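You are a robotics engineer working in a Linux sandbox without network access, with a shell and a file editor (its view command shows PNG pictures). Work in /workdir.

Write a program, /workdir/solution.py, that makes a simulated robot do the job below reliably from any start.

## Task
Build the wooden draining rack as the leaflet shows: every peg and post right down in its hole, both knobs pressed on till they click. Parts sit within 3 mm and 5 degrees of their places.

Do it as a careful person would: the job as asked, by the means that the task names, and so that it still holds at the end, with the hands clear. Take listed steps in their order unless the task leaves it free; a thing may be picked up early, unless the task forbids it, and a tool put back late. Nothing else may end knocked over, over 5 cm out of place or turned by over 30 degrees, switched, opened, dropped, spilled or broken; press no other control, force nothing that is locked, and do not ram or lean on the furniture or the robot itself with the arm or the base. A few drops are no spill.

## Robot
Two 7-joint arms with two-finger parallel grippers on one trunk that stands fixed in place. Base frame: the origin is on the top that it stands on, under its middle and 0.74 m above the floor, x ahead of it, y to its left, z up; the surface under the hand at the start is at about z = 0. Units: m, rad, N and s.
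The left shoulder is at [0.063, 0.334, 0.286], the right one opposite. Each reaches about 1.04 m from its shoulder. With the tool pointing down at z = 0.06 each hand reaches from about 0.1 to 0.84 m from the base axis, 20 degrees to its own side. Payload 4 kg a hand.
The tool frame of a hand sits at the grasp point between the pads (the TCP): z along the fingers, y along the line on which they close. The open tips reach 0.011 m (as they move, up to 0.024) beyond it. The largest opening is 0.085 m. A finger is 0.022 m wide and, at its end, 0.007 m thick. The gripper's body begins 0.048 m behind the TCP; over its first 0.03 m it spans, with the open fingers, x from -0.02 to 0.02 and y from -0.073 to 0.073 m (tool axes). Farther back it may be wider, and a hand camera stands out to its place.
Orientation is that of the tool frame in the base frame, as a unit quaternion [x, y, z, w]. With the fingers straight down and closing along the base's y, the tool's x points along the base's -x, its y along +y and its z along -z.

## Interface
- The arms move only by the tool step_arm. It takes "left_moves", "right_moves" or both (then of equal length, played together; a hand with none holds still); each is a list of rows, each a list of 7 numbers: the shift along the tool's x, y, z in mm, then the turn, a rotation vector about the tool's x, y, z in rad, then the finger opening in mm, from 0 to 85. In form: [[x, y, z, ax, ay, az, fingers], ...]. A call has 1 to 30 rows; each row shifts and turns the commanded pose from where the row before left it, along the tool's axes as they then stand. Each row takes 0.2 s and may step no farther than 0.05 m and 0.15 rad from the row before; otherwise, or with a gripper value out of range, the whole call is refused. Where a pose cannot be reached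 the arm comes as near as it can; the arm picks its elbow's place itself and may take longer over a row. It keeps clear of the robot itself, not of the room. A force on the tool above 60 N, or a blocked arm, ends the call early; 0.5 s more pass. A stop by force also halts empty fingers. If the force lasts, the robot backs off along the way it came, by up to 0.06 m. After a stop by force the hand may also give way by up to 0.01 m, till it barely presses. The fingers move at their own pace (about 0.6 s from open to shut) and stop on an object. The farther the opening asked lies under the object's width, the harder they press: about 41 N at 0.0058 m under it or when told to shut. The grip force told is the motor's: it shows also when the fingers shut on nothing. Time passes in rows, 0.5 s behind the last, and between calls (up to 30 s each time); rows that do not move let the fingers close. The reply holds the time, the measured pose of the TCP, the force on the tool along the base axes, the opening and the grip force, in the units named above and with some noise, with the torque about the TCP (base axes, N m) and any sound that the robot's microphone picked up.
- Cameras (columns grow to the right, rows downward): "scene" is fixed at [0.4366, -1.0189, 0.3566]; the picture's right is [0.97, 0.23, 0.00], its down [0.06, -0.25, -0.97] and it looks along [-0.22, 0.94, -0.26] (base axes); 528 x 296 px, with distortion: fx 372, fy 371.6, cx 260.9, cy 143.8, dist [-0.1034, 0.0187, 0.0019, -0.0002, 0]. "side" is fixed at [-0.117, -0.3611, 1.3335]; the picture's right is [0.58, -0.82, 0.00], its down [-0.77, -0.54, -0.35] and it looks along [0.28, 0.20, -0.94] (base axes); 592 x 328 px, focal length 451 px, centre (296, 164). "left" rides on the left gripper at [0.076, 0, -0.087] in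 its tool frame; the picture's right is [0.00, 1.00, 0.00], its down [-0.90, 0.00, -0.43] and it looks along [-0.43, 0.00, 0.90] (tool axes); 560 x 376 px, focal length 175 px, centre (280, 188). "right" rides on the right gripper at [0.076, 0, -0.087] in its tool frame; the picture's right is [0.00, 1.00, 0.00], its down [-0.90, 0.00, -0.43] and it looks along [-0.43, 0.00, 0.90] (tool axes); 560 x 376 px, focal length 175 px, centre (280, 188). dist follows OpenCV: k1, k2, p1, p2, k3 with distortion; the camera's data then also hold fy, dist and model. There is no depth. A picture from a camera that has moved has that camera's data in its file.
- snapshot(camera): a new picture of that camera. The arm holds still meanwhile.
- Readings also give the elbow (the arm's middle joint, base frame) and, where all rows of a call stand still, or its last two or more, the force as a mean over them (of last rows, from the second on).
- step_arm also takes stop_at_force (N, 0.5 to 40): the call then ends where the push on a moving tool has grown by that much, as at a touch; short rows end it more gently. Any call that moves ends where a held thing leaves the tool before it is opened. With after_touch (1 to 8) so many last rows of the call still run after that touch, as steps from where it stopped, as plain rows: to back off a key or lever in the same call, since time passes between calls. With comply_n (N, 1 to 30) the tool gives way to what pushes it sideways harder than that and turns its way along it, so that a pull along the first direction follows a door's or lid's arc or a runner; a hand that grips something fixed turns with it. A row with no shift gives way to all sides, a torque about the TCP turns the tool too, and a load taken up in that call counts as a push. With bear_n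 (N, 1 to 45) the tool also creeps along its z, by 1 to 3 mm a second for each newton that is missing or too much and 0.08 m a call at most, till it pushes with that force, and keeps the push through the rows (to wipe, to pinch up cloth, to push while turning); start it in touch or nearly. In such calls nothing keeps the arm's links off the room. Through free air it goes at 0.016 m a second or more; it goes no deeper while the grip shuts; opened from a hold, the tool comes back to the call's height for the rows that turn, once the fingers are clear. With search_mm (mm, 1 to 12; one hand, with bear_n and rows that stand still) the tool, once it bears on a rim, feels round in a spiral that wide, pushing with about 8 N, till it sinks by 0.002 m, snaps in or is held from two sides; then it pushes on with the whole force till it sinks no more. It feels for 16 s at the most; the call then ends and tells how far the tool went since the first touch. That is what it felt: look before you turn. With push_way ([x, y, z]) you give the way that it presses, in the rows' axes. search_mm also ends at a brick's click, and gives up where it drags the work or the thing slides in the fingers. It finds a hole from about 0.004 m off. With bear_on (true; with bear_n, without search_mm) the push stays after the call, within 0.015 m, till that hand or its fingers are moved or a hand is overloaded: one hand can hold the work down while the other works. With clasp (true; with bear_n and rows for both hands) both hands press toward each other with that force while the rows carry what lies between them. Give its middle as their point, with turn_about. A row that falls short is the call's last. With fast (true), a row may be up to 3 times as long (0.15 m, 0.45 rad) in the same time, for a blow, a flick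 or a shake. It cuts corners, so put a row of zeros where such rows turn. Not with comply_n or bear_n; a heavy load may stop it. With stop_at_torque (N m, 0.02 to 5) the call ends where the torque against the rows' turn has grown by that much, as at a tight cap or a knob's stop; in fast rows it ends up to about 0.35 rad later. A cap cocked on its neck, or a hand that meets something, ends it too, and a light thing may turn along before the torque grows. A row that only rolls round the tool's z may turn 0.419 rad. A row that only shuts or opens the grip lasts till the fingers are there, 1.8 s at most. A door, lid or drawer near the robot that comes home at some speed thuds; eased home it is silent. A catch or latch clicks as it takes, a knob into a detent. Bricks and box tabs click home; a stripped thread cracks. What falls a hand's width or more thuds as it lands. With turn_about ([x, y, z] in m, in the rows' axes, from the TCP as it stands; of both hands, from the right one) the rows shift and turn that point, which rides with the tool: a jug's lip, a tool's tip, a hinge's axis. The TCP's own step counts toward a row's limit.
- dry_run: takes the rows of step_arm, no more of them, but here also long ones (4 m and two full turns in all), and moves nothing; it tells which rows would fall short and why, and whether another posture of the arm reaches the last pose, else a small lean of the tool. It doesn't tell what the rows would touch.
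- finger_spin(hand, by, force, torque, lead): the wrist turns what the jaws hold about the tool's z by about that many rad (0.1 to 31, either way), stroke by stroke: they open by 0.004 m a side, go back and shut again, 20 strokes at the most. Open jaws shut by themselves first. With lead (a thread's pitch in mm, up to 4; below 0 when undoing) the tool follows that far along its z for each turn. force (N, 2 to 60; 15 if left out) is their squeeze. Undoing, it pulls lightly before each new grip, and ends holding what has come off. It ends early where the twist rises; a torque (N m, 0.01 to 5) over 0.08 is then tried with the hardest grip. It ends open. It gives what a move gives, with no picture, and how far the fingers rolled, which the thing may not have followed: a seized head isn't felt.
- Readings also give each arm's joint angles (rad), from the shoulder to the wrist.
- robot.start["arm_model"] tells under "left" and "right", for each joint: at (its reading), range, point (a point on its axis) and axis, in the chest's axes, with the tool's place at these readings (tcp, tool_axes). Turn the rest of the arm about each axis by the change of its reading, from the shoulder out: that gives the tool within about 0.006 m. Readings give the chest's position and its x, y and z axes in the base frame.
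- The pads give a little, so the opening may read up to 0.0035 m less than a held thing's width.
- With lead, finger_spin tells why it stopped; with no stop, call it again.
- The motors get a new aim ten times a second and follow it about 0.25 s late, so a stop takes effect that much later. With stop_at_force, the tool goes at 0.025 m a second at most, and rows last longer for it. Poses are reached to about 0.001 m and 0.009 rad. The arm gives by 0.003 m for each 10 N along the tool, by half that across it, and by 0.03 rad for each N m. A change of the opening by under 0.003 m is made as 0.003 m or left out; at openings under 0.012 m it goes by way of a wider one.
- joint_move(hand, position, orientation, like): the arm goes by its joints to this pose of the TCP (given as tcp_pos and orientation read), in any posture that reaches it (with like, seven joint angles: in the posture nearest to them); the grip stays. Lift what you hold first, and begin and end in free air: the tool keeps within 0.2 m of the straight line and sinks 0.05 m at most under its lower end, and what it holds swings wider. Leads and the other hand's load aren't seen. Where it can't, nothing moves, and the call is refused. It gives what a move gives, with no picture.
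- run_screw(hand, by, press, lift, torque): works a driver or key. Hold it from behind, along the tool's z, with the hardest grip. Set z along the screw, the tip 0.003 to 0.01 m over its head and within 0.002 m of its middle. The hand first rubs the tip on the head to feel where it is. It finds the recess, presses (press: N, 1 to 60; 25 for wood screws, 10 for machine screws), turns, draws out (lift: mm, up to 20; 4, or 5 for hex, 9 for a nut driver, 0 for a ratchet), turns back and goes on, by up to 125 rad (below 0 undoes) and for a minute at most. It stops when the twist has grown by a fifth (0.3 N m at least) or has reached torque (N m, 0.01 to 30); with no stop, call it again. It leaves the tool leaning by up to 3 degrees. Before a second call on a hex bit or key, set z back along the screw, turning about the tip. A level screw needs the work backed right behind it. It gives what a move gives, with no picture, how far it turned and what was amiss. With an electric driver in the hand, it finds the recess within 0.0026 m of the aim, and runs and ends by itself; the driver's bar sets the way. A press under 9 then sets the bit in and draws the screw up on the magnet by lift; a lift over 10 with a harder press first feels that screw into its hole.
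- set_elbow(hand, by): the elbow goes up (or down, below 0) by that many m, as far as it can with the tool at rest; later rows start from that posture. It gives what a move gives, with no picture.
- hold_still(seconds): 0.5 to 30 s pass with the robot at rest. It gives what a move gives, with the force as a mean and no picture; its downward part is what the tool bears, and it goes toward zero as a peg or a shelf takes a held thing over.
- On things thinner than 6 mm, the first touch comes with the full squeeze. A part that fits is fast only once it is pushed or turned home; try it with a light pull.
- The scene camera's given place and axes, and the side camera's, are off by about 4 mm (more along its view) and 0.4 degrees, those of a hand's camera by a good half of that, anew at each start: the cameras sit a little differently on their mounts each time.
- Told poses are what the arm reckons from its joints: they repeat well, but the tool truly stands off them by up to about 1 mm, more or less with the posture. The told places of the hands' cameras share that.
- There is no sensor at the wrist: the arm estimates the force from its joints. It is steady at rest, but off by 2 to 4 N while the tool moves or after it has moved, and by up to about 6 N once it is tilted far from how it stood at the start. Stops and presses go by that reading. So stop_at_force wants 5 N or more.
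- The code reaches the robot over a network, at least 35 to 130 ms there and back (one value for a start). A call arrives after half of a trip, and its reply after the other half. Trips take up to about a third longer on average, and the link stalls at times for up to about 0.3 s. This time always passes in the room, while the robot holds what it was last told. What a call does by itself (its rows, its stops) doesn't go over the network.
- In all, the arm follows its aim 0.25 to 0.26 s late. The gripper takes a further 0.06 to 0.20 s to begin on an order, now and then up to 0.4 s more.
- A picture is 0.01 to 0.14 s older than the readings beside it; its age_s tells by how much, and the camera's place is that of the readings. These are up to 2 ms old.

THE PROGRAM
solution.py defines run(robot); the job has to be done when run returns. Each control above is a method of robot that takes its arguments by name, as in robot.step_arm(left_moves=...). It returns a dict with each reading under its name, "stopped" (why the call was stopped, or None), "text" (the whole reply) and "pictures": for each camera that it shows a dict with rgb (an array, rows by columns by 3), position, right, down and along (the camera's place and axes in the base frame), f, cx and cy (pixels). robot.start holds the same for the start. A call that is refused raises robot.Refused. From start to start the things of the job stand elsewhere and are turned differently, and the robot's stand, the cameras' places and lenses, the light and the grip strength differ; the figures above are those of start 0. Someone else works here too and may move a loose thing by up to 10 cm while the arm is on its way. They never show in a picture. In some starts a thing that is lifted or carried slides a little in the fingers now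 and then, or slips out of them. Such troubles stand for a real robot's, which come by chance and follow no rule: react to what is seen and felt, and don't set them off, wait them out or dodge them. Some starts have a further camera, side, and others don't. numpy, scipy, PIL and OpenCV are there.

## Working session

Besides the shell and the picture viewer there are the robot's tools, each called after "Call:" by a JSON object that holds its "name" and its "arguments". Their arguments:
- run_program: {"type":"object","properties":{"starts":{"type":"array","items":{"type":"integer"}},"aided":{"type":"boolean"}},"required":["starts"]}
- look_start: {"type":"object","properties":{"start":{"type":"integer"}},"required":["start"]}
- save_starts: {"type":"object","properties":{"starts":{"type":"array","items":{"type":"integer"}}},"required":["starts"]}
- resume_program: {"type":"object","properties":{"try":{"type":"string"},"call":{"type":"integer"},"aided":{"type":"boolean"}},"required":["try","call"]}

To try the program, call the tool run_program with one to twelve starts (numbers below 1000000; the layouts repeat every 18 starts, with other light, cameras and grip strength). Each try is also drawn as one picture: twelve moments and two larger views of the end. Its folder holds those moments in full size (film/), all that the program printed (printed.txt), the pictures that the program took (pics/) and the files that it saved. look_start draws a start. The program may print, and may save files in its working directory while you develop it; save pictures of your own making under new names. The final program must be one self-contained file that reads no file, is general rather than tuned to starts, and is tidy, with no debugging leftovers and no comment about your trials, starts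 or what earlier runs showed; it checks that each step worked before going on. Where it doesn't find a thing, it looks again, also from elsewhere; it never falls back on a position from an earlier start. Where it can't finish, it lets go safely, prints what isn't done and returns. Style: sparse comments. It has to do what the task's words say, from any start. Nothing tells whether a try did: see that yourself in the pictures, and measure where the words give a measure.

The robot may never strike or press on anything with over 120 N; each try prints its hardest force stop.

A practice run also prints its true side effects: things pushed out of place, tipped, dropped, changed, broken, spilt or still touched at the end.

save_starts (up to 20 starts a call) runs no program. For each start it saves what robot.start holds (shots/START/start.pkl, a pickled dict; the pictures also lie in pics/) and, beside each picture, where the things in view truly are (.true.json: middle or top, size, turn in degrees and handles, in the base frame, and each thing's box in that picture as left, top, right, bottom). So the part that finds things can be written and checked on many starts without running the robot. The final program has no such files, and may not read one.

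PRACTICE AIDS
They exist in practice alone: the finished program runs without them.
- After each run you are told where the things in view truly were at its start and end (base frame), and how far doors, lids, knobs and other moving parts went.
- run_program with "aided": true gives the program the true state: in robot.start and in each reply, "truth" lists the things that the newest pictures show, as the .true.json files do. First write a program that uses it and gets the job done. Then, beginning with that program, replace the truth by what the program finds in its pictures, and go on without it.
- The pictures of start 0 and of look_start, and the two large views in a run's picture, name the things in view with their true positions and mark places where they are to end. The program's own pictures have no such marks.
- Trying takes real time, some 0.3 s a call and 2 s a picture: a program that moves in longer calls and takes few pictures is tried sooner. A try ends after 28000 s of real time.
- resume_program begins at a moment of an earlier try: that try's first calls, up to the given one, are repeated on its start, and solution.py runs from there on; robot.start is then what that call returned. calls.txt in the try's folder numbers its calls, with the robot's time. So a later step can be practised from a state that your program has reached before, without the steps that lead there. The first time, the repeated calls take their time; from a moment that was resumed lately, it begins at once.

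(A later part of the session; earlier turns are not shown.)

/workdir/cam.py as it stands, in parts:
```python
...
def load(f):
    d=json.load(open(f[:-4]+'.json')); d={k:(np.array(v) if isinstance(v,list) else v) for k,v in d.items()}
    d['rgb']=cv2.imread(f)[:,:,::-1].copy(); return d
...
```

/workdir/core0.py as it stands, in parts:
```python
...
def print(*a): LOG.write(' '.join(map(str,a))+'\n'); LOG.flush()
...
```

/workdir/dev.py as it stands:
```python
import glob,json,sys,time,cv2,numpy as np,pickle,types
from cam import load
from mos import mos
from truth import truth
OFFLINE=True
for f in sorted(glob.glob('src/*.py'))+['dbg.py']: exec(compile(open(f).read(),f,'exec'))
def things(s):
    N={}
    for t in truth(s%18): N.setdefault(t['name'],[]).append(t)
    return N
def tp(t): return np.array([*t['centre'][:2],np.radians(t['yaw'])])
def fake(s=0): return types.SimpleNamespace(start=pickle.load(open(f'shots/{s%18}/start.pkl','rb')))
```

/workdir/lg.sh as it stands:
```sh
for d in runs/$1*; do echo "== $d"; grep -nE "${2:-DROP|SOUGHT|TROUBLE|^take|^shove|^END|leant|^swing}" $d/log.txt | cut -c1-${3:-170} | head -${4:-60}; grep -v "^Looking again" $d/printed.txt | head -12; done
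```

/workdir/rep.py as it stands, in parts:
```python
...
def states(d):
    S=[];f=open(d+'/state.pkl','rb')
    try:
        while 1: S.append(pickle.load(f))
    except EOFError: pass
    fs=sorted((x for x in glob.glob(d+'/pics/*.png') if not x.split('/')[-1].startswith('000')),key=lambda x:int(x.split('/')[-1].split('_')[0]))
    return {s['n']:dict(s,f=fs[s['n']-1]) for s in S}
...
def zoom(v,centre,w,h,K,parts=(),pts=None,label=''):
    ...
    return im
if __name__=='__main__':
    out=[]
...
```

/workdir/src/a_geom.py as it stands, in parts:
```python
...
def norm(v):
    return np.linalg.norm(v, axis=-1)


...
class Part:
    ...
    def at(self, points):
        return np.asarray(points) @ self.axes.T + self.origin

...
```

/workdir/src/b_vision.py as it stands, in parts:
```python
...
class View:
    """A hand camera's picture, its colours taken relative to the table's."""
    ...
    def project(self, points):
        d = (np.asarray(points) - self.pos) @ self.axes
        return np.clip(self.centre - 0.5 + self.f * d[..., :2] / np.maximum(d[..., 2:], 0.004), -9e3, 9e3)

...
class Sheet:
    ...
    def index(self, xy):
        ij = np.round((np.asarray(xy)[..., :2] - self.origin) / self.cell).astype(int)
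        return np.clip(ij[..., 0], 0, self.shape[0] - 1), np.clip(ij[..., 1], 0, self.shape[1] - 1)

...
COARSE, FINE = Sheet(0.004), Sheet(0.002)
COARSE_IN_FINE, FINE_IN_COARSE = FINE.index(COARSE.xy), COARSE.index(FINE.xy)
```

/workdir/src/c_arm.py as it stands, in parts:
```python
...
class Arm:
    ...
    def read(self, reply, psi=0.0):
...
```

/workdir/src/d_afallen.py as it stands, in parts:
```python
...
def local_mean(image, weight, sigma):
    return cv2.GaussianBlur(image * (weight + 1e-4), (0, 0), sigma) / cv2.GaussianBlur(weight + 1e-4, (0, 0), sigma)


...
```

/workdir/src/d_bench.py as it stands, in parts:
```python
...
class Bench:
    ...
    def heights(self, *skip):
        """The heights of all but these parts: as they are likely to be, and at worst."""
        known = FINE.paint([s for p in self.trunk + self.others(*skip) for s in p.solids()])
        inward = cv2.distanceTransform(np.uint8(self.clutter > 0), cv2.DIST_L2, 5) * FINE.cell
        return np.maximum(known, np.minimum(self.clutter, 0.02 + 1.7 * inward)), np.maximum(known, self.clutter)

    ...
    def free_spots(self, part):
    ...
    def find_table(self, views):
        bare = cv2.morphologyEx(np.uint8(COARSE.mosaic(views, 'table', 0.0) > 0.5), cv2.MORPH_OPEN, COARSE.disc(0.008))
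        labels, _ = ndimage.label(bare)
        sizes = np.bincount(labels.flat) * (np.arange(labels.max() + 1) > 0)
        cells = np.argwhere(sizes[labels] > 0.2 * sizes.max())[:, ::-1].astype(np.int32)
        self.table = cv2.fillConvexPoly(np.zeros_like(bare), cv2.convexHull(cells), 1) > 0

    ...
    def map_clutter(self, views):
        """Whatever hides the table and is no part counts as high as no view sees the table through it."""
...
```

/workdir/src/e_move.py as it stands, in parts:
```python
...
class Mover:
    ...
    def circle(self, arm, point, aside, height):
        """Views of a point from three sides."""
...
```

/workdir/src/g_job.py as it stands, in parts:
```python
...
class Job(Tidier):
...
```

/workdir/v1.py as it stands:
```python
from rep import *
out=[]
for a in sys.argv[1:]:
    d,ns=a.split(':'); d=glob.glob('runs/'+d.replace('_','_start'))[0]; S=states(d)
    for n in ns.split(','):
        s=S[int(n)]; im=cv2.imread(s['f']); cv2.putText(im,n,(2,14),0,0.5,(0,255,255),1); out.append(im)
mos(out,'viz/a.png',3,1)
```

Call:
{"name": "run_program", "arguments": {"starts": [19,21,25,29], "aided": true}}

```text
start 19: the program ran to its end; ended at 1248 s after 658 calls; force stops 0; side effects: none; picture: runs/021_start19/film.png
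truly, at the start (base frame, m): rack base middle [0.323, -0.09, 0.015], turned -90.0 degrees; plate peg middle [0.233, 0.148, 0.056], turned -69.0 degrees; plate peg middle [0.217, 0.19, 0.056], turned -69.0 degrees; plate peg middle [0.275, 0.164, 0.056], turned -69.0 degrees; plate peg middle [0.259, 0.206, 0.056], turned -69.0 degrees; plate peg middle [0.317, 0.18, 0.056], turned -69.0 degrees; plate peg middle [0.301, 0.222, 0.056], turned -69.0 degrees; plate peg middle [0.359, 0.196, 0.056], turned -69.0 degrees; plate peg middle [0.343, 0.238, 0.056], turned -69.0 degrees; rail post middle [0.402, 0.212, 0.089], turned -69.0 degrees; rail post middle [0.385, 0.254, 0.089], turned -69.0 degrees; cloth rail middle [0.127, -0.064, 0.007], turned -99.0 degrees; cutlery pot middle [0.407, -0.29, 0.048], turned -175.0 degrees; rail knob middle [0.215, -0.272, 0.013], turned 31.0 degrees; rail knob middle [0.207, -0.394, 0.013], turned 158.0 degrees; rack leaflet middle [0.599, -0.065, 0.133], turned -89.0 degrees
truly, at the end (base frame, m): rack base middle [0.323, -0.09, 0.015], turned -90.0 degrees; plate peg middle [0.233, 0.148, 0.056], turned -69.0 degrees; plate peg middle [0.217, 0.19, 0.056], turned -69.0 degrees; plate peg middle [0.275, 0.164, 0.056], turned -69.0 degrees; plate peg middle [0.259, 0.206, 0.056], turned -69.0 degrees; plate peg middle [0.317, 0.18, 0.056], turned -69.0 degrees; plate peg middle [0.301, 0.222, 0.056], turned -69.0 degrees; plate peg middle [0.359, 0.196, 0.056], turned -69.0 degrees; plate peg middle [0.343, 0.238, 0.056], turned -69.0 degrees; rail post middle [0.375, 0.038, 0.091], turned 53.0 degrees; rail post middle [0.375, -0.218, 0.091], turned -132.0 degrees; cloth rail middle [0.345, -0.045, 0.042], turned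 -89.0 degrees; cutlery pot middle [0.407, -0.29, 0.048], turned -175.0 degrees; rail knob middle [0.215, -0.272, 0.013], turned 31.0 degrees; rail knob middle [0.207, -0.394, 0.013], turned 158.0 degrees; base seal middle [0.288, -0.58, 0.023], turned -90.0 degrees
truly, parts that move: white pizza box right lid wing turns from 90 (shut) to 0 (open) degrees: 0 at the start, 0 to 0 on the way, 0 at the end; white pizza box lid flap turns from 90 (shut) to 0 (open) degrees: 0 at the start, 0 to 0 on the way, 0 at the end
Looking again: the post was dropped on purpose
Looking again: there is no place to set the post down
Looking again: there is no place to set the post down
Looking again: the rail is not where it was
Looking again: the rail was dropped on purpose
Not done (no hand gets at the rail). Still to fit: rail, knob, knob, peg, peg, peg, peg, peg, peg, peg, peg, pot.

start 21: the program ran to its end; ended at 715 s after 377 calls; force stops 0; side effects: none; picture: runs/021_start21/film.png
truly, at the start (base frame, m): rack base middle [0.302, -0.069, 0.015], turned -89.0 degrees; plate peg middle [0.181, 0.231, 0.056], turned -92.0 degrees; plate peg middle [0.183, 0.276, 0.056], turned -92.0 degrees; plate peg middle [0.226, 0.229, 0.056], turned -92.0 degrees; plate peg middle [0.228, 0.274, 0.056], turned -92.0 degrees; plate peg middle [0.271, 0.228, 0.056], turned -92.0 degrees; plate peg middle [0.273, 0.273, 0.056], turned -92.0 degrees; plate peg middle [0.316, 0.226, 0.056], turned -92.0 degrees; plate peg middle [0.318, 0.271, 0.056], turned -92.0 degrees; rail post middle [0.361, 0.225, 0.089], turned -92.0 degrees; rail post middle [0.363, 0.27, 0.089], turned -92.0 degrees; cloth rail middle [0.431, -0.219, 0.007], turned -82.0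 degrees; cutlery pot middle [0.351, -0.318, 0.048], turned 175.0 degrees; rail knob middle [0.271, -0.316, 0.013], turned 96.0 degrees; rail knob middle [0.258, -0.358, 0.013], turned 0.0 degrees; rack leaflet middle [0.587, -0.04, 0.133], turned -90.0 degrees
truly, at the end (base frame, m): rack base middle [0.302, -0.069, 0.015], turned -89.0 degrees; plate peg middle [0.181, 0.231, 0.056], turned -92.0 degrees; plate peg middle [0.183, 0.276, 0.056], turned -92.0 degrees; plate peg middle [0.226, 0.229, 0.056], turned -92.0 degrees; plate peg middle [0.228, 0.274, 0.056], turned -92.0 degrees; plate peg middle [0.271, 0.228, 0.056], turned -92.0 degrees; plate peg middle [0.273, 0.273, 0.056], turned -92.0 degrees; plate peg middle [0.316, 0.226, 0.056], turned -92.0 degrees; plate peg middle [0.318, 0.271, 0.056], turned -92.0 degrees; rail post middle [0.473, 0.263, 0.081], turned -35.0 degrees; rail post middle [0.36, 0.28, 0.089], turned -90.0 degrees; cloth rail middle [0.431, -0.219, 0.007], turned -82.0 degrees; cutlery pot middle [0.351, -0.318, 0.048], turned 175.0 degrees; rail knob middle [0.271, -0.316, 0.013], turned 96.0 degrees; rail knob middle [0.258, -0.358, 0.013], turned 0.0 degrees; base seal middle [0.238, -0.53, 0.023], turned -90.0 degrees
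truly, parts that move: white pizza box lid flap turns from 90 (shut) to 0 (open) degrees: 0 at the start, 0 to 0 on the way, 0 at the end
Looking again: the post was dropped on purpose
Looking again: the post is not between the fingers
Not done (cannot find the post). Still to fit: post, post, rail, knob, knob, peg, peg, peg, peg, peg, peg, peg, peg, pot.

start 25: the program ran to its end; ended at 319 s after 170 calls; force stops 0; side effects: dr post0 is still touched; picture: runs/021_start25/film.png
truly, at the start (base frame, m): rack base middle [0.142, -0.168, 0.015], turned 8.0 degrees; plate peg middle [0.173, 0.084, 0.056], turned -129.0 degrees; plate peg middle [0.202, 0.119, 0.056], turned -129.0 degrees; plate peg middle [0.208, 0.056, 0.056], turned -129.0 degrees; plate peg middle [0.236, 0.091, 0.056], turned -129.0 degrees; plate peg middle [0.243, 0.028, 0.056], turned -129.0 degrees; plate peg middle [0.271, 0.063, 0.056], turned -129.0 degrees; plate peg middle [0.278, 0.0, 0.056], turned -129.0 degrees; plate peg middle [0.306, 0.035, 0.056], turned -129.0 degrees; rail post middle [0.313, -0.029, 0.089], turned -129.0 degrees; rail post middle [0.341, 0.006, 0.089], turned -129.0 degrees; cloth rail middle [0.392, -0.242, 0.007], turned -83.0 degrees; cutlery pot middle [0.291, -0.407, 0.048], turned 179.0 degrees; rail knob middle [0.163, -0.293, 0.013], turned -88.0 degrees; rail knob middle [0.073, -0.42, 0.013], turned -2.0 degrees; swivel spout middle [0.312, -0.54, 0.057], turned -180.0 degrees
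truly, at the end (base frame, m): rack base middle [0.142, -0.168, 0.015], turned 8.0 degrees; plate peg middle [0.173, 0.084, 0.056], turned -129.0 degrees; plate peg middle [0.202, 0.119, 0.056], turned -129.0 degrees; plate peg middle [0.208, 0.056, 0.056], turned -129.0 degrees; plate peg middle [0.236, 0.091, 0.056], turned -129.0 degrees; plate peg middle [0.243, 0.028, 0.056], turned -129.0 degrees; plate peg middle [0.271, 0.063, 0.056], turned -129.0 degrees; plate peg middle [0.278, 0.0, 0.056], turned -129.0 degrees; plate peg middle [0.306, 0.035, 0.056], turned -129.0 degrees; rail post middle [0.114, -0.006, 0.031], turned -105.0 degrees; rail post middle [0.341, 0.006, 0.089], turned -129.0 degrees; cloth rail middle [0.392, -0.242, 0.007], turned -83.0 degrees; cutlery pot middle [0.291, -0.407, 0.048], turned 179.0 degrees; rail knob middle [0.163, -0.293, 0.013], turned -88.0 degrees; rail knob middle [0.073, -0.42, 0.013], turned -2.0 degrees; swivel spout middle [0.312, -0.54, 0.057], turned -180.0 degrees
truly, parts that move: white pizza box right lid wing turns from 90 (shut) to 0 (open) degrees: 0 at the start, 0 to 0 on the way, 0 at the end; white pizza box lid flap turns from 90 (shut) to 0 (open) degrees: 0 at the start, 0 to 0 on the way, 0 at the end
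Looking again: the post was dropped on purpose
Not done (cannot find the post). Still to fit: post, post, rail, knob, knob, peg, peg, peg, peg, peg, peg, peg, peg, pot.

start 29: the program ran to its end; ended at 932 s after 611 calls; force stops 0; side effects: none; picture: runs/021_start29/film.png
truly, at the start (base frame, m): rack base middle [0.274, 0.01, 0.015], turned -53.0 degrees; plate peg middle [0.274, 0.295, 0.056], turned -113.0 degrees; plate peg middle [0.292, 0.336, 0.056], turned -113.0 degrees; plate peg middle [0.316, 0.277, 0.056], turned -113.0 degrees; plate peg middle [0.333, 0.319, 0.056], turned -113.0 degrees; plate peg middle [0.357, 0.26, 0.056], turned -113.0 degrees; plate peg middle [0.375, 0.301, 0.056], turned -113.0 degrees; plate peg middle [0.399, 0.242, 0.056], turned -113.0 degrees; plate peg middle [0.416, 0.284, 0.056], turned -113.0 degrees; rail post middle [0.44, 0.225, 0.089], turned -113.0 degrees; rail post middle [0.458, 0.267, 0.089], turned -113.0 degrees; cloth rail middle [0.467, -0.122, 0.007], turned -92.0 degrees; cutlery pot middle [0.298, -0.301, 0.048], turned -13.0 degrees; rail knob middle [0.292, -0.204, 0.013], turned -59.0 degrees; rail knob middle [0.08, -0.166, 0.013], turned 91.0 degrees; rack leaflet middle [0.617, 0.017, 0.133], turned -86.0 degrees
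truly, at the end (base frame, m): rack base middle [0.274, 0.009, 0.015], turned -53.0 degrees; plate peg middle [0.216, 0.009, 0.058], turned -116.0 degrees; plate peg middle [0.241, -0.022, 0.058], turned -177.0 degrees; plate peg middle [0.168, 0.073, 0.058], turned 143.0 degrees; plate peg middle [0.192, 0.041, 0.058], turned 172.0 degrees; plate peg middle [0.263, 0.045, 0.058], turned 160.0 degrees; plate peg middle [0.287, 0.012, 0.058], turned 117.0 degrees; plate peg middle [0.214, 0.108, 0.058], turned -160.0 degrees; plate peg middle [0.238, 0.076, 0.058], turned 118.0 degrees; rail post middle [0.238, 0.143, 0.091], turned -42.0 degrees; rail post middle [0.393, -0.061, 0.091], turned 113.0 degrees; cloth rail middle [0.316, 0.041, 0.152], turned -53.0 degrees; cutlery pot middle [0.31, -0.07, 0.058], turned 171.0 degrees; rail knob middle [0.238, 0.143, 0.172], turned -52.0 degrees; rail knob middle [0.393, -0.061, 0.172], turned -101.0 degrees; plinth ring middle [0.273, -0.765, 0.007], turned -90.0 degrees
truly, parts that move: white pizza box lid flap turns from 90 (shut) to 0 (open) degrees: 0 at the start, 0 to 0 on the way, 0 at the end
Looking again: the post was dropped on purpose
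Looking again: the peg was dropped on purpose
```

```bash
cd /workdir && sh lg.sh 021 "DROP|SOUGHT|TROUBLE|^take|^set|^shove|^END|leant|^swing|hunt" 230; cat runs/021*/log.txt | grep -c "   elbow"; cat runs/021*/log.txt | grep -oE " e[0-9]+/-?[0-9]+" | tr -d e | awk -F/ '{print int($1/50)*50, int($2/30)*30}' | sort -n | uniq -c | head -50
```

```text
== runs/021_start19
1:PLANNED DROPS (1 2 6 7 9 10 13)
153:DROP post 5 13 [0.445 0.105 0.069]
154:TROUBLE the post was dropped on purpose
166:   hunt post 3 ((0.277 [0.463 0.068 0.008] [1.922 1.571]) (0.119 [0.477 0.026 0.008] [-1.243 1.571]) (0.007 [0.411 -0.277 0.090] [-0.000 0.000]))
177:   hunt post 6 ((0.271 [0.463 0.068 0.008] [-1.222 1.571]) (0.003 [0.411 -0.277 0.090] [-0.000 0.000]))
178:SOUGHT post looks 23-28 uv [-0.158 0.141] z 0.008 lean 90 (true 90 err (-2.000 0.000 0.000))
179:take post 10.183 right 0.034 [0.439 0.134 0.025 1.919 0.000] [0.439 0.134 0.049 1.919 0.000]
187:TROUBLE there is no place to set the post down
238:set post 49.369 [0.246 0.359 0.025 0.854 0.004]
260:   hunt post 3 ((0.130 [0.199 0.310 0.008] [-2.282 1.571]) (0.019 [0.222 0.202 0.115] [0.749 0.116]) (0.004 [0.260 0.382 0.081] [0.000 0.000]))
297:   hunt post 6 ((0.062 [0.198 0.309 0.008] [-2.300 1.571]) (0.008 [0.181 0.351 0.081] [0.000 0.000]) (0.002 [0.215 0.249 0.081] [0.000 0.000]))
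328:   hunt post 16 ((0.049 [0.200 0.312 0.008] [-2.307 1.571]) (-0.012 [0.398 -0.262 0.090] [-0.000 0.000]) (-0.038 [-0.033 0.440 0.008] [-1.591 1.571]))
349:swing right [0.181 -0.640 0.400 -1.201 -0.004]
362:   hunt post 22 ((0.049 [0.200 0.312 0.008] [-2.307 1.571]) (-0.014 [0.404 -0.275 0.090] [-0.000 0.000]) (-0.025 [-0.034 0.440 0.008] [-1.589 1.571]))
363:SOUGHT post looks 40-61 uv [-0.398 -0.125] z 0.008 lean 90 (true 90 err (-1.000 4.000 0.000))
364:take post 9.053 right 0.034 [0.212 0.325 0.026 0.842 -0.750] [0.212 0.325 0.050 0.842 -0.750]
372:take post 9.221 right 0.034 [0.214 0.326 0.027 3.984 0.600] [0.214 0.326 0.051 3.984 0.600]
377:take post 10.618 left 0.034 [0.249 0.366 0.027 0.842 0.450] [0.249 0.366 0.051 0.842 0.450]
385:TROUBLE there is no place to set the post down
436:set post 12.560 [0.501 0.374 0.027 1.426 0.451]
454:   hunt post 3 ((0.237 [0.490 0.300 0.008] [1.437 1.571]) (0.013 [0.474 0.393 0.081] [-0.000 0.000]) (0.012 [0.456 0.207 0.081] [0.000 0.000]))
469:   hunt post 6 ((0.161 [0.489 0.297 0.008] [-1.721 1.571]) (0.002 [0.370 -0.270 0.090] [-0.000 0.000]) (-0.084 [0.499 0.355 0.008] [-1.747 1.571]))
470:SOUGHT post looks 73-78 uv [-0.386 0.161] z 0.008 lean 90 (true 90 err (0.000 2.000 0.000))
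471:take post 1.630 left 0.034 [0.493 0.320 0.027 -1.721 0.600] [0.493 0.320 0.051 -1.721 0.600]
480:set post -3.492 [0.458 0.329 0.057 1.445 -0.969]
497:   hunt post 3 ((0.064 [0.460 0.350 0.081] [0.000 0.000]) (0.001 [0.397 -0.273 0.090] [-0.000 0.000]) (0.001 [0.046 0.345 0.088] [1.530 3.136]))
508:   hunt post 6 ((0.062 [0.460 0.349 0.081] [0.000 0.000]) (0.001 [0.397 -0.271 0.090] [-0.000 0.000]) (-0.011 [0.505 0.343 0.081] [0.000 0.000]))
538:   hunt post 14 ((0.062 [0.460 0.350 0.081] [0.000 0.000]) (0.016 [-0.035 0.436 0.008] [-1.694 1.571]) (0.003 [0.008 0.290 0.046] [-0.899 1.062]))
566:   hunt post 20 ((0.062 [0.460 0.349 0.081] [0.000 0.000]) (0.013 [-0.035 0.441 0.008] [-1.596 1.571]) (-0.017 [0.405 -0.272 0.090] [-0.000 0.000]))
567:SOUGHT post looks 79-98 uv [-0.439 0.132] z 0.081 lean 0 (true 0 err (0.000 2.000 -1.000))
610:TROUBLE the rail is not where it was
621:   hunt rail 3 ((0.482 [0.086 0.016 0.007] [4.6 0.0]) (0.352 [-0.033 -0.193 0.056] [4.6 0.3]) (-0.285 [0.396 -0.082 0.152] [-1.634 0.000]))
634:   hunt rail 6 ((0.446 [0.087 0.017 0.007] [1.450 0.000]) (-0.058 [0.449 -0.077 0.152] [-1.716 0.000]))
635:SOUGHT rail looks 105-110 uv [-0.103 -0.240] z 0.007 lean 0 (true 0 err (3.000 3.000 0.000))
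636:take rail 0.915 left 0.042 [0.072 -0.103 0.026 -1.691 0.000] [0.072 -0.103 0.051 -1.691 0.000]
646:set rail -5.323 [0.154 -0.089 0.027 -1.349 -0.001]
663:   hunt rail 3 ((0.506 [0.130 0.030 0.007] [1.792 0.000]) (0.315 [0.140 -0.015 0.007] [1.795 0.000]) (0.278 [-0.065 -0.192 0.012] [1.604 0.000]))
677:   hunt rail 6 ((0.459 [0.130 0.027 0.007] [4.9 0.0]) (0.272 [0.141 -0.021 0.007] [4.9 0.0]) (0.011 [0.485 -0.227 0.152] [-1.137 0.000]))
678:SOUGHT rail looks 111-116 uv [-0.113 -0.197] z 0.007 lean 0 (true 0 err (2.000 2.000 0.000))
701:DROP rail 12 14 [0.378 -0.088 0.193]
702:TROUBLE the rail was dropped on purpose
759:   hunt rail 3 ((0.087 [0.363 -0.438 0.034] [6.2 0.2]) (0.056 [0.319 -0.423 0.064] [3.557 0.404]) (0.019 [0.537 -0.140 0.012] [4.9 0.0]))
776:   hunt rail 6 ((0.207 [0.377 -0.466 0.007] [3.132 0.000]) (0.165 [0.428 -0.466 0.007] [-0.036 0.000]) (0.087 [0.324 -0.462 0.012] [3.087 0.000]))
777:SOUGHT rail looks 130-135 uv [0.377 0.055] z 0.007 lean 0 (true 90 err (32.000 -421.000 -35.000))
781:END (rail knob knob peg peg peg peg peg peg peg peg pot)
Not done (no hand gets at the rail). Still to fit: rail, knob, knob, peg, peg, peg, peg, peg, peg, peg, peg, pot.
== runs/021_start21
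1:PLANNED DROPS (0 2 3 4 7 9 11 13)
118:DROP post 4 12 [0.361 0.164 0.070]
119:TROUBLE the post was dropped on purpose
129:   hunt post 3 ((0.248 [0.457 0.133 0.008] [1.011 1.571]) (0.090 [0.432 0.092 0.011] [-2.141 1.618]) (-0.008 [0.450 0.164 0.065] [0.443 2.455]))
140:   hunt post 6 ((0.227 [0.457 0.133 0.008] [1.015 1.571]) (0.049 [0.431 0.092 0.012] [1.028 1.515]) (-0.094 [0.485 0.187 0.012] [-2.057 1.654]))
141:SOUGHT post looks 17-22 uv [-0.198 0.161] z 0.008 lean 90 (true 9 err (97.000 -147.000 -81.000))
142:take post 10.371 left 0.034 [0.420 0.074 0.025 -2.126 0.000] [0.420 0.074 0.049 -2.126 0.000]
150:set post 9.013 [0.439 0.200 0.025 -2.068 0.000]
166:   hunt post 3 ((0.228 [0.464 0.263 0.008] [-2.059 1.571]) (0.037 [0.358 0.281 0.086] [1.821 0.143]) (0.004 [0.194 0.378 0.081] [0.000 0.000]))
179:   hunt post 6 ((0.214 [0.466 0.264 0.008] [1.073 1.571]) (-0.006 [0.295 0.085 0.090] [-0.000 0.000]))
180:SOUGHT post looks 23-28 uv [-0.329 0.174] z 0.008 lean 90 (true 9 err (106.000 -16.000 -81.000))
181:take post 0.715 left 0.034 [0.488 0.305 0.027 1.073 0.600] [0.488 0.305 0.051 1.073 0.600]
190:set post -4.773 [0.466 0.245 0.127 1.241 -0.967]
207:   hunt post 3 ((0.039 [0.471 0.264 0.081] [0.000 0.000]) (0.027 [0.372 0.289 0.087] [2.940 0.212]) (0.006 [0.466 0.173 0.081] [0.000 0.000]))
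218:   hunt post 6 ((0.046 [0.471 0.264 0.081] [0.000 0.000]) (-0.006 [0.307 0.093 0.090] [-0.000 0.000]) (-0.031 [0.503 0.229 0.071] [1.934 0.589]))
228:   hunt post 6 ((0.057 [0.359 0.281 0.087] [1.848 0.150]) (-0.029 [0.296 0.070 0.090] [-0.000 0.000]) (-0.052 [0.331 0.233 0.071] [-2.252 2.482]))
258:   hunt post 17 ((0.057 [0.359 0.281 0.087] [1.848 0.150]) (0.034 [0.471 0.263 0.081] [0.000 0.000]) (-0.001 [-0.001 0.553 0.008] [0.017 1.571]))
286:   hunt post 23 ((0.057 [0.359 0.281 0.087] [1.848 0.150]) (0.034 [0.471 0.263 0.081] [0.000 0.000]) (0.013 [-0.083 0.472 0.008] [-1.674 1.571]))
287:SOUGHT post looks 29-51 uv [-0.348 0.067] z 0.087 lean 9 (true 9 err (-1.000 1.000 -2.000))
288:take post 2.816 left 0.034 [0.354 0.298 0.176 -1.294 -0.450] [0.344 0.333 0.180 -1.294 -0.450]
295:TROUBLE the post is not between the fingers
348:swing right [0.180 -0.640 0.400 -1.203 -0.002]
359:   hunt post 3 ((0.034 [0.358 0.283 0.088] [1.812 0.114]) (0.020 [0.471 0.264 0.081] [0.000 0.000]) (0.011 [0.096 0.384 0.081] [-0.637 0.000]))
370:   hunt post 6 ((0.039 [0.358 0.282 0.087] [1.820 0.139]) (-0.004 [0.451 0.063 0.090] [-0.000 0.000]) (-0.026 [0.398 0.280 0.075] [0.116 2.716]))
400:   hunt post 14 ((0.039 [0.358 0.282 0.087] [1.820 0.139]) (0.018 [0.471 0.264 0.081] [0.000 0.000]) (0.000 [0.642 0.318 0.090] [-0.000 0.000]))
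428:   hunt post 20 ((0.039 [0.358 0.282 0.087] [1.820 0.139]) (0.027 [0.471 0.264 0.081] [0.000 0.000]) (0.000 [0.642 0.318 0.090] [-0.000 0.000]))
439:   hunt post 6 ((0.036 [0.471 0.263 0.081] [0.000 0.000]) (0.008 [0.109 0.187 0.090] [-0.000 0.000]) (-0.016 [0.408 0.275 0.099] [2.361 3.075]))
440:SOUGHT post looks 63-85 uv [-0.328 0.179] z 0.081 lean 0 (true 9 err (111.000 -16.000 -8.000))
444:END (post post rail knob knob peg peg peg peg peg peg peg peg pot)
Not done (cannot find the post). Still to fit: post, post, rail, knob, knob, peg, peg, peg, peg, peg, peg, peg, peg, pot.
== runs/021_start25
1:PLANNED DROPS (0 3 4 11)
111:DROP post 9 11 [0.198 -0.025 0.261]
112:TROUBLE the post was dropped on purpose
123:   hunt post 3 ((0.022 [0.200 -0.315 0.081] [-0.000 0.000]) (0.013 [0.061 0.222 0.081] [-0.000 0.000]) (0.010 [0.286 -0.364 0.079] [0.289 2.908]))
134:   hunt post 6 ((0.000 [-0.078 -0.086 0.090] [0.000 0.000]) (-0.132 [0.146 -0.329 0.008] [1.100 1.571]))
165:   hunt post 14 ((0.024 [-0.080 0.389 0.008] [-1.660 1.571]) (0.020 [0.097 -0.008 0.049] [-0.075 1.877]) (0.000 [-0.187 -0.028 0.090] [0.000 0.000]))
178:   hunt post 6 ((0.000 [-0.203 -0.089 0.090] [0.000 0.000]) (-0.009 [-0.086 0.389 0.008] [1.563 1.571]) (-0.012 [-0.022 0.283 0.058] [0.377 0.866]))
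207:   hunt post 23 ((0.001 [-0.004 0.463 0.008] [0.008 1.571]) (0.000 [-0.187 -0.028 0.090] [0.000 0.000]) (-0.012 [0.101 -0.007 0.048] [3.035 1.023]))
208:SOUGHT post looks 17-39 uv [-0.145 0.581] z 0.008 lean 90 (true 73 err (-194.000 395.000 -23.000))
212:END (post post rail knob knob peg peg peg peg peg peg peg peg pot)
Not done (cannot find the post). Still to fit: post, post, rail, knob, knob, peg, peg, peg, peg, peg, peg, peg, peg, pot.
== runs/021_start29
1:PLANNED DROPS (1 9)
152:DROP post 10 17 [0.449 0.058 0.130]
153:TROUBLE the post was dropped on purpose
163:   hunt post 3 ((0.045 [0.464 0.121 0.081] [0.000 0.000]) (0.026 [0.436 -0.274 0.080] [1.269 3.020]) (0.011 [0.339 -0.267 0.076] [-2.777 2.745]))
174:   hunt post 6 ((0.049 [0.464 0.121 0.081] [-0.000 0.000]) (-0.008 [0.409 -0.102 0.090] [-0.000 0.000]) (-0.184 [0.438 0.200 0.008] [2.776 1.571]))
189:   hunt post 6 ((0.005 [0.438 -0.270 0.090] [-2.094 0.000]) (0.000 [0.442 -0.328 0.081] [0.543 0.000]) (-0.003 [0.463 -0.189 0.008] [1.492 1.571]))
220:   hunt post 17 ((0.049 [0.464 0.121 0.081] [0.000 0.000]) (0.000 [0.858 -0.348 0.090] [3.142 0.000]) (-0.005 [0.003 -0.344 0.008] [2.143 1.571]))
248:   hunt post 23 ((0.049 [0.464 0.121 0.081] [0.000 0.000]) (0.009 [0.061 0.618 0.081] [-0.000 0.000]) (0.000 [0.858 -0.348 0.090] [3.142 0.000]))
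249:SOUGHT post looks 23-45 uv [0.026 0.219] z 0.081 lean 0 (true 0 err (-1.000 -1.000 -1.000))
558:DROP peg 3 18 [0.290 0.196 0.104]
559:TROUBLE the peg was dropped on purpose
569:   hunt peg 3 ((0.158 [0.308 0.241 0.048] [0.000 0.000]) (0.004 [0.060 -0.020 0.046] [-0.911 0.367]) (0.000 [0.214 0.111 0.057] [-0.000 0.000]))
582:   hunt peg 6 ((0.197 [0.308 0.241 0.048] [0.000 0.000]) (0.000 [0.211 0.109 0.057] [-0.000 0.000]))
583:SOUGHT peg looks 91-96 uv [-0.165 0.167] z 0.048 lean 0 (true 0 err (1.000 -0.000 -1.000))
812:END ()
13
      4 350 0
      1 400 30
      2 450 0
      3 450 90
     21 500 0
      2 500 150
     25 500 30
      1 500 60
      2 500 90
     34 550 0
     14 550 30
      8 550 60
      9 550 90
    101 600 0
     95 600 30
      8 600 60
    273 650 0
     32 650 30
    337 700 0
```

```bash
cd /workdir && cat >> rep.py <<'EOF'
def job_at(run,n):
    """A Job as it stood at look n (arm poses not restored)."""
    d=glob.glob('runs/'+run.replace('_','_start'))[0]; S=states(d)
    J=Job(fake()); B=J.bench
    def setp(s):
        for p,(o,a) in zip(B.parts,s['parts']): p.origin,p.axes=o.copy(),a.copy()
    setp(S[15]); mounts={S[k]['arm']:S[k]['mount'] for k in sorted(S)}
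    first=[View(load(S[k]['f']),S[k]['gap'],mounts[S[k]['arm']]) for k in range(1,15)]
    B.find_table(first[:8]); B.map_clutter(first)
    if hasattr(B,'remember'): B.remember(first)
    setp(S[n])
    B.holder.riders=[p for p in B.rods if abs(p.origin[2]-0.008)<1e-6]
    B.base.riders=[p for p in B.parts[2:] if any(norm(p.origin-B.base.at(s[2]))<0.0015 for s in J.steps)]
    return J,S
def view_of(s):
    c=load(s['f']); v=View(c,s['gap'],s['mount']); v.rgb=c['rgb']; return v
def topmap(B,*skip,K=1):
    h=B.heights(*skip)[1]; im=cv2.applyColorMap(np.uint8(np.clip(h*850,0,255)),cv2.COLORMAP_JET); im[(h==0)]=255; im[(h==0)&~B.table[FINE_IN_COARSE]]=160
    return np.ascontiguousarray(im[::-1,::-1])
def mp(xy): i,j=FINE.index(xy); return (int(FINE.shape[1]-1-j),int(FINE.shape[0]-1-i))
EOF
python3 - <<'EOF'
s=open('/workdir/rep.py').read()
i=s.index("if __name__"); j=s.index("def job_at")
open('/workdir/rep.py','w').write(s[:i]+s[j:]+s[i:j])
EOF
cat > t18.py <<'EOF'
from rep import *
out=[]
for run,n in (('021_19',29),('021_21',23),('021_25',18),('021_29',24)):
    J,S=job_at(run,n); B=J.bench; p=B.rods[1] if run in('021_19','021_29') else B.rods[0]
    im=topmap(B,p)
    for r,xy in B.free_spots(p): cv2.circle(im,mp(xy),int(r/0.002),(0,150,0),1)
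    out.append(im)
mos(out,'viz/a.png',2,1)
EOF
python3 t18.py; cp viz/a.png viz/b.png; python3 v1.py 021_25:17,18,19,25,26,27
```

```text
(no output)
```

View /workdir/viz/b.png

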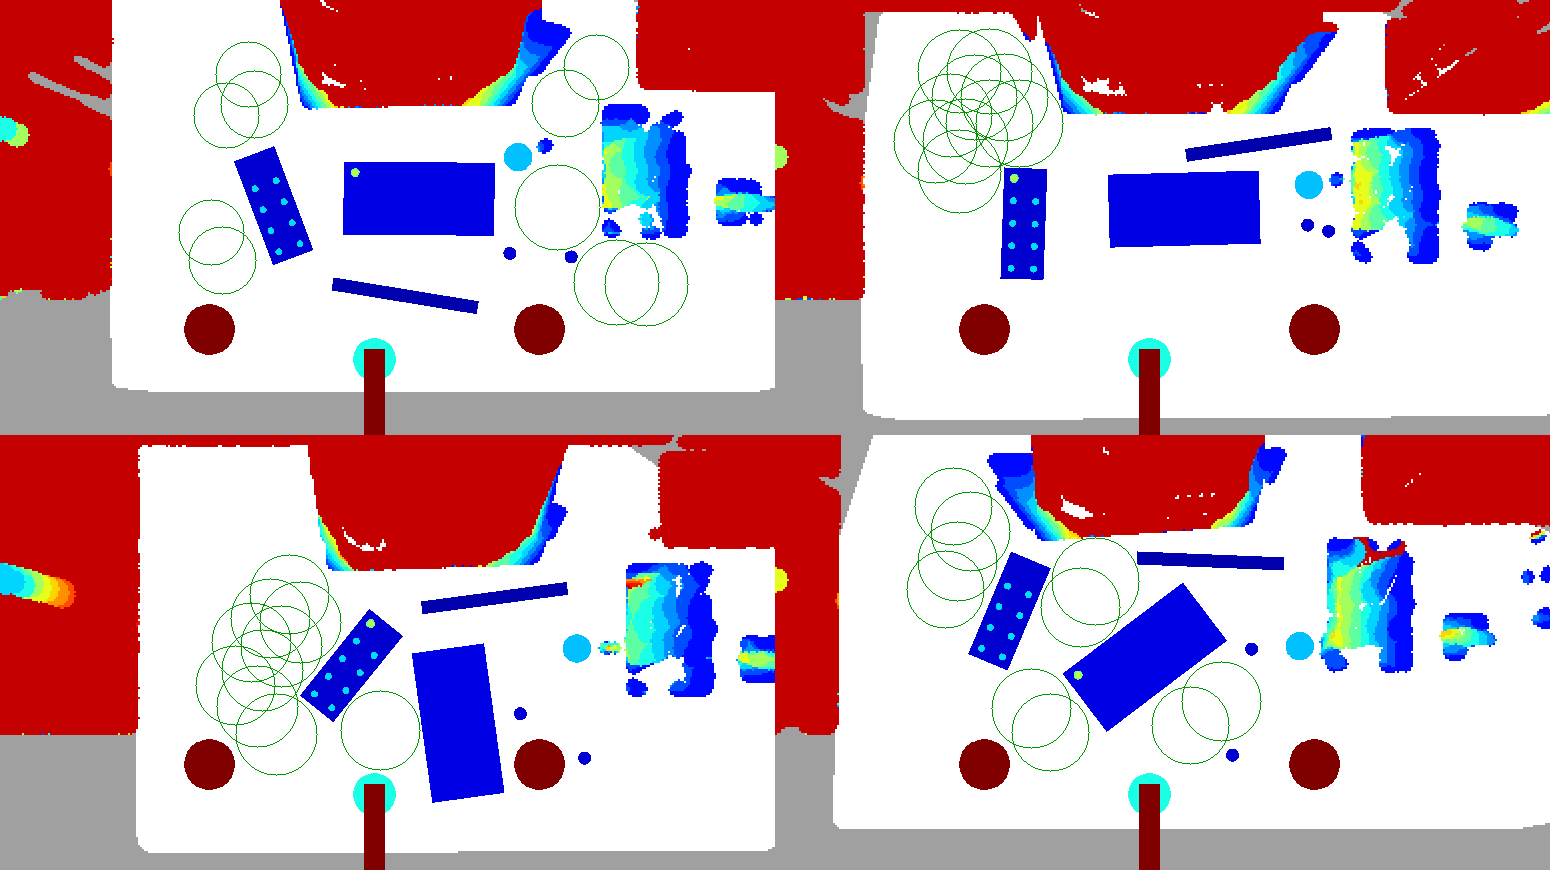

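View /workdir/viz/a.png

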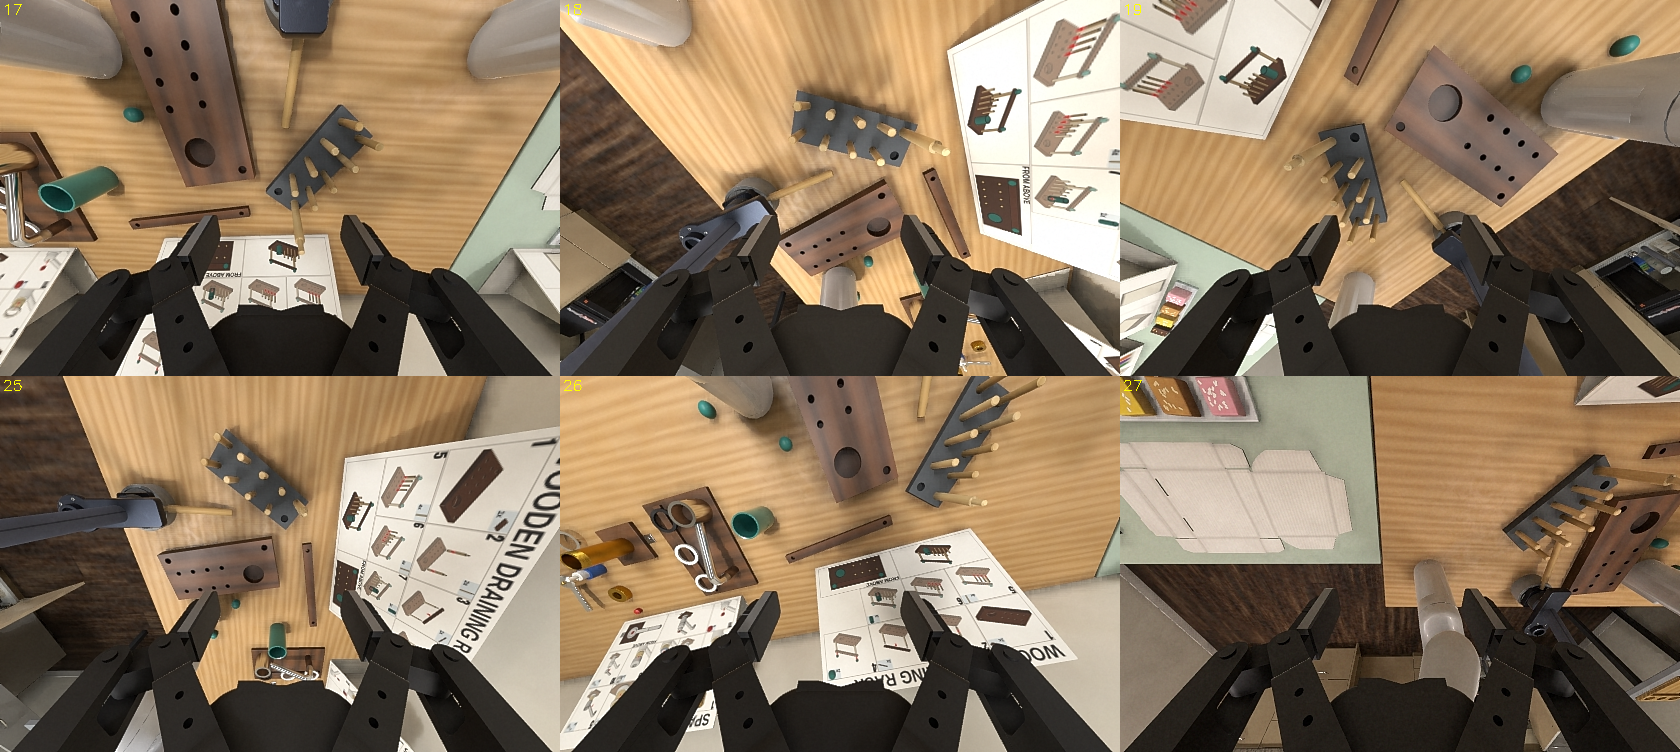

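```bash
cd /workdir && cat > t19.py <<'EOF'
from rep import *
out=[]
for run,n,P in (('021_25',17,(0.114,-0.006,0.031)),('021_25',18,(0.114,-0.006,0.031)),('021_19',43,(0.2,0.31,0.008)),('021_19',82,(0.46,0.35,0.08)),('021_29',24,(0.464,0.121,0.08)),('018_19',110,(0.153,-0.547,0.048))):
    S=states(glob.glob('runs/'+run.replace('_','_start'))[0]); v=view_of(S[n]); p=v.project(P); rgb=v.rgb
    def g(x): return np.repeat(np.clip(x+128,0,255).astype(np.uint8)[...,None],3,2)
    w=110
    out.append(zoom(v,p,w,w,2.4,label=run))
    ok=v.table*v.free
    hp=lambda x:x-local_mean(x,ok,8)
    L,R=hp(v.light),hp(v.red)
    k=(L*R*ok*(abs(L)<0.15)).sum()/(L*L*ok*(abs(L)<0.15)).sum(); print(k)
    gm=lambda x:np.hypot(*np.gradient(x))
    for x in (v.light*300,-R*1500,hp(v.yellow)*1500,-(R-k*L)*2000,gm(np.log(v.grey+10))*3000-128):
        v.rgb=g(x); out.append(zoom(v,p,w,w,2.4))
mos(out,'viz/a.png',6,1)
EOF
python3 t19.py
```

```text
-0.1394834
-0.17892727
-0.16414356
-0.17154732
-0.113220684
-0.171345
```

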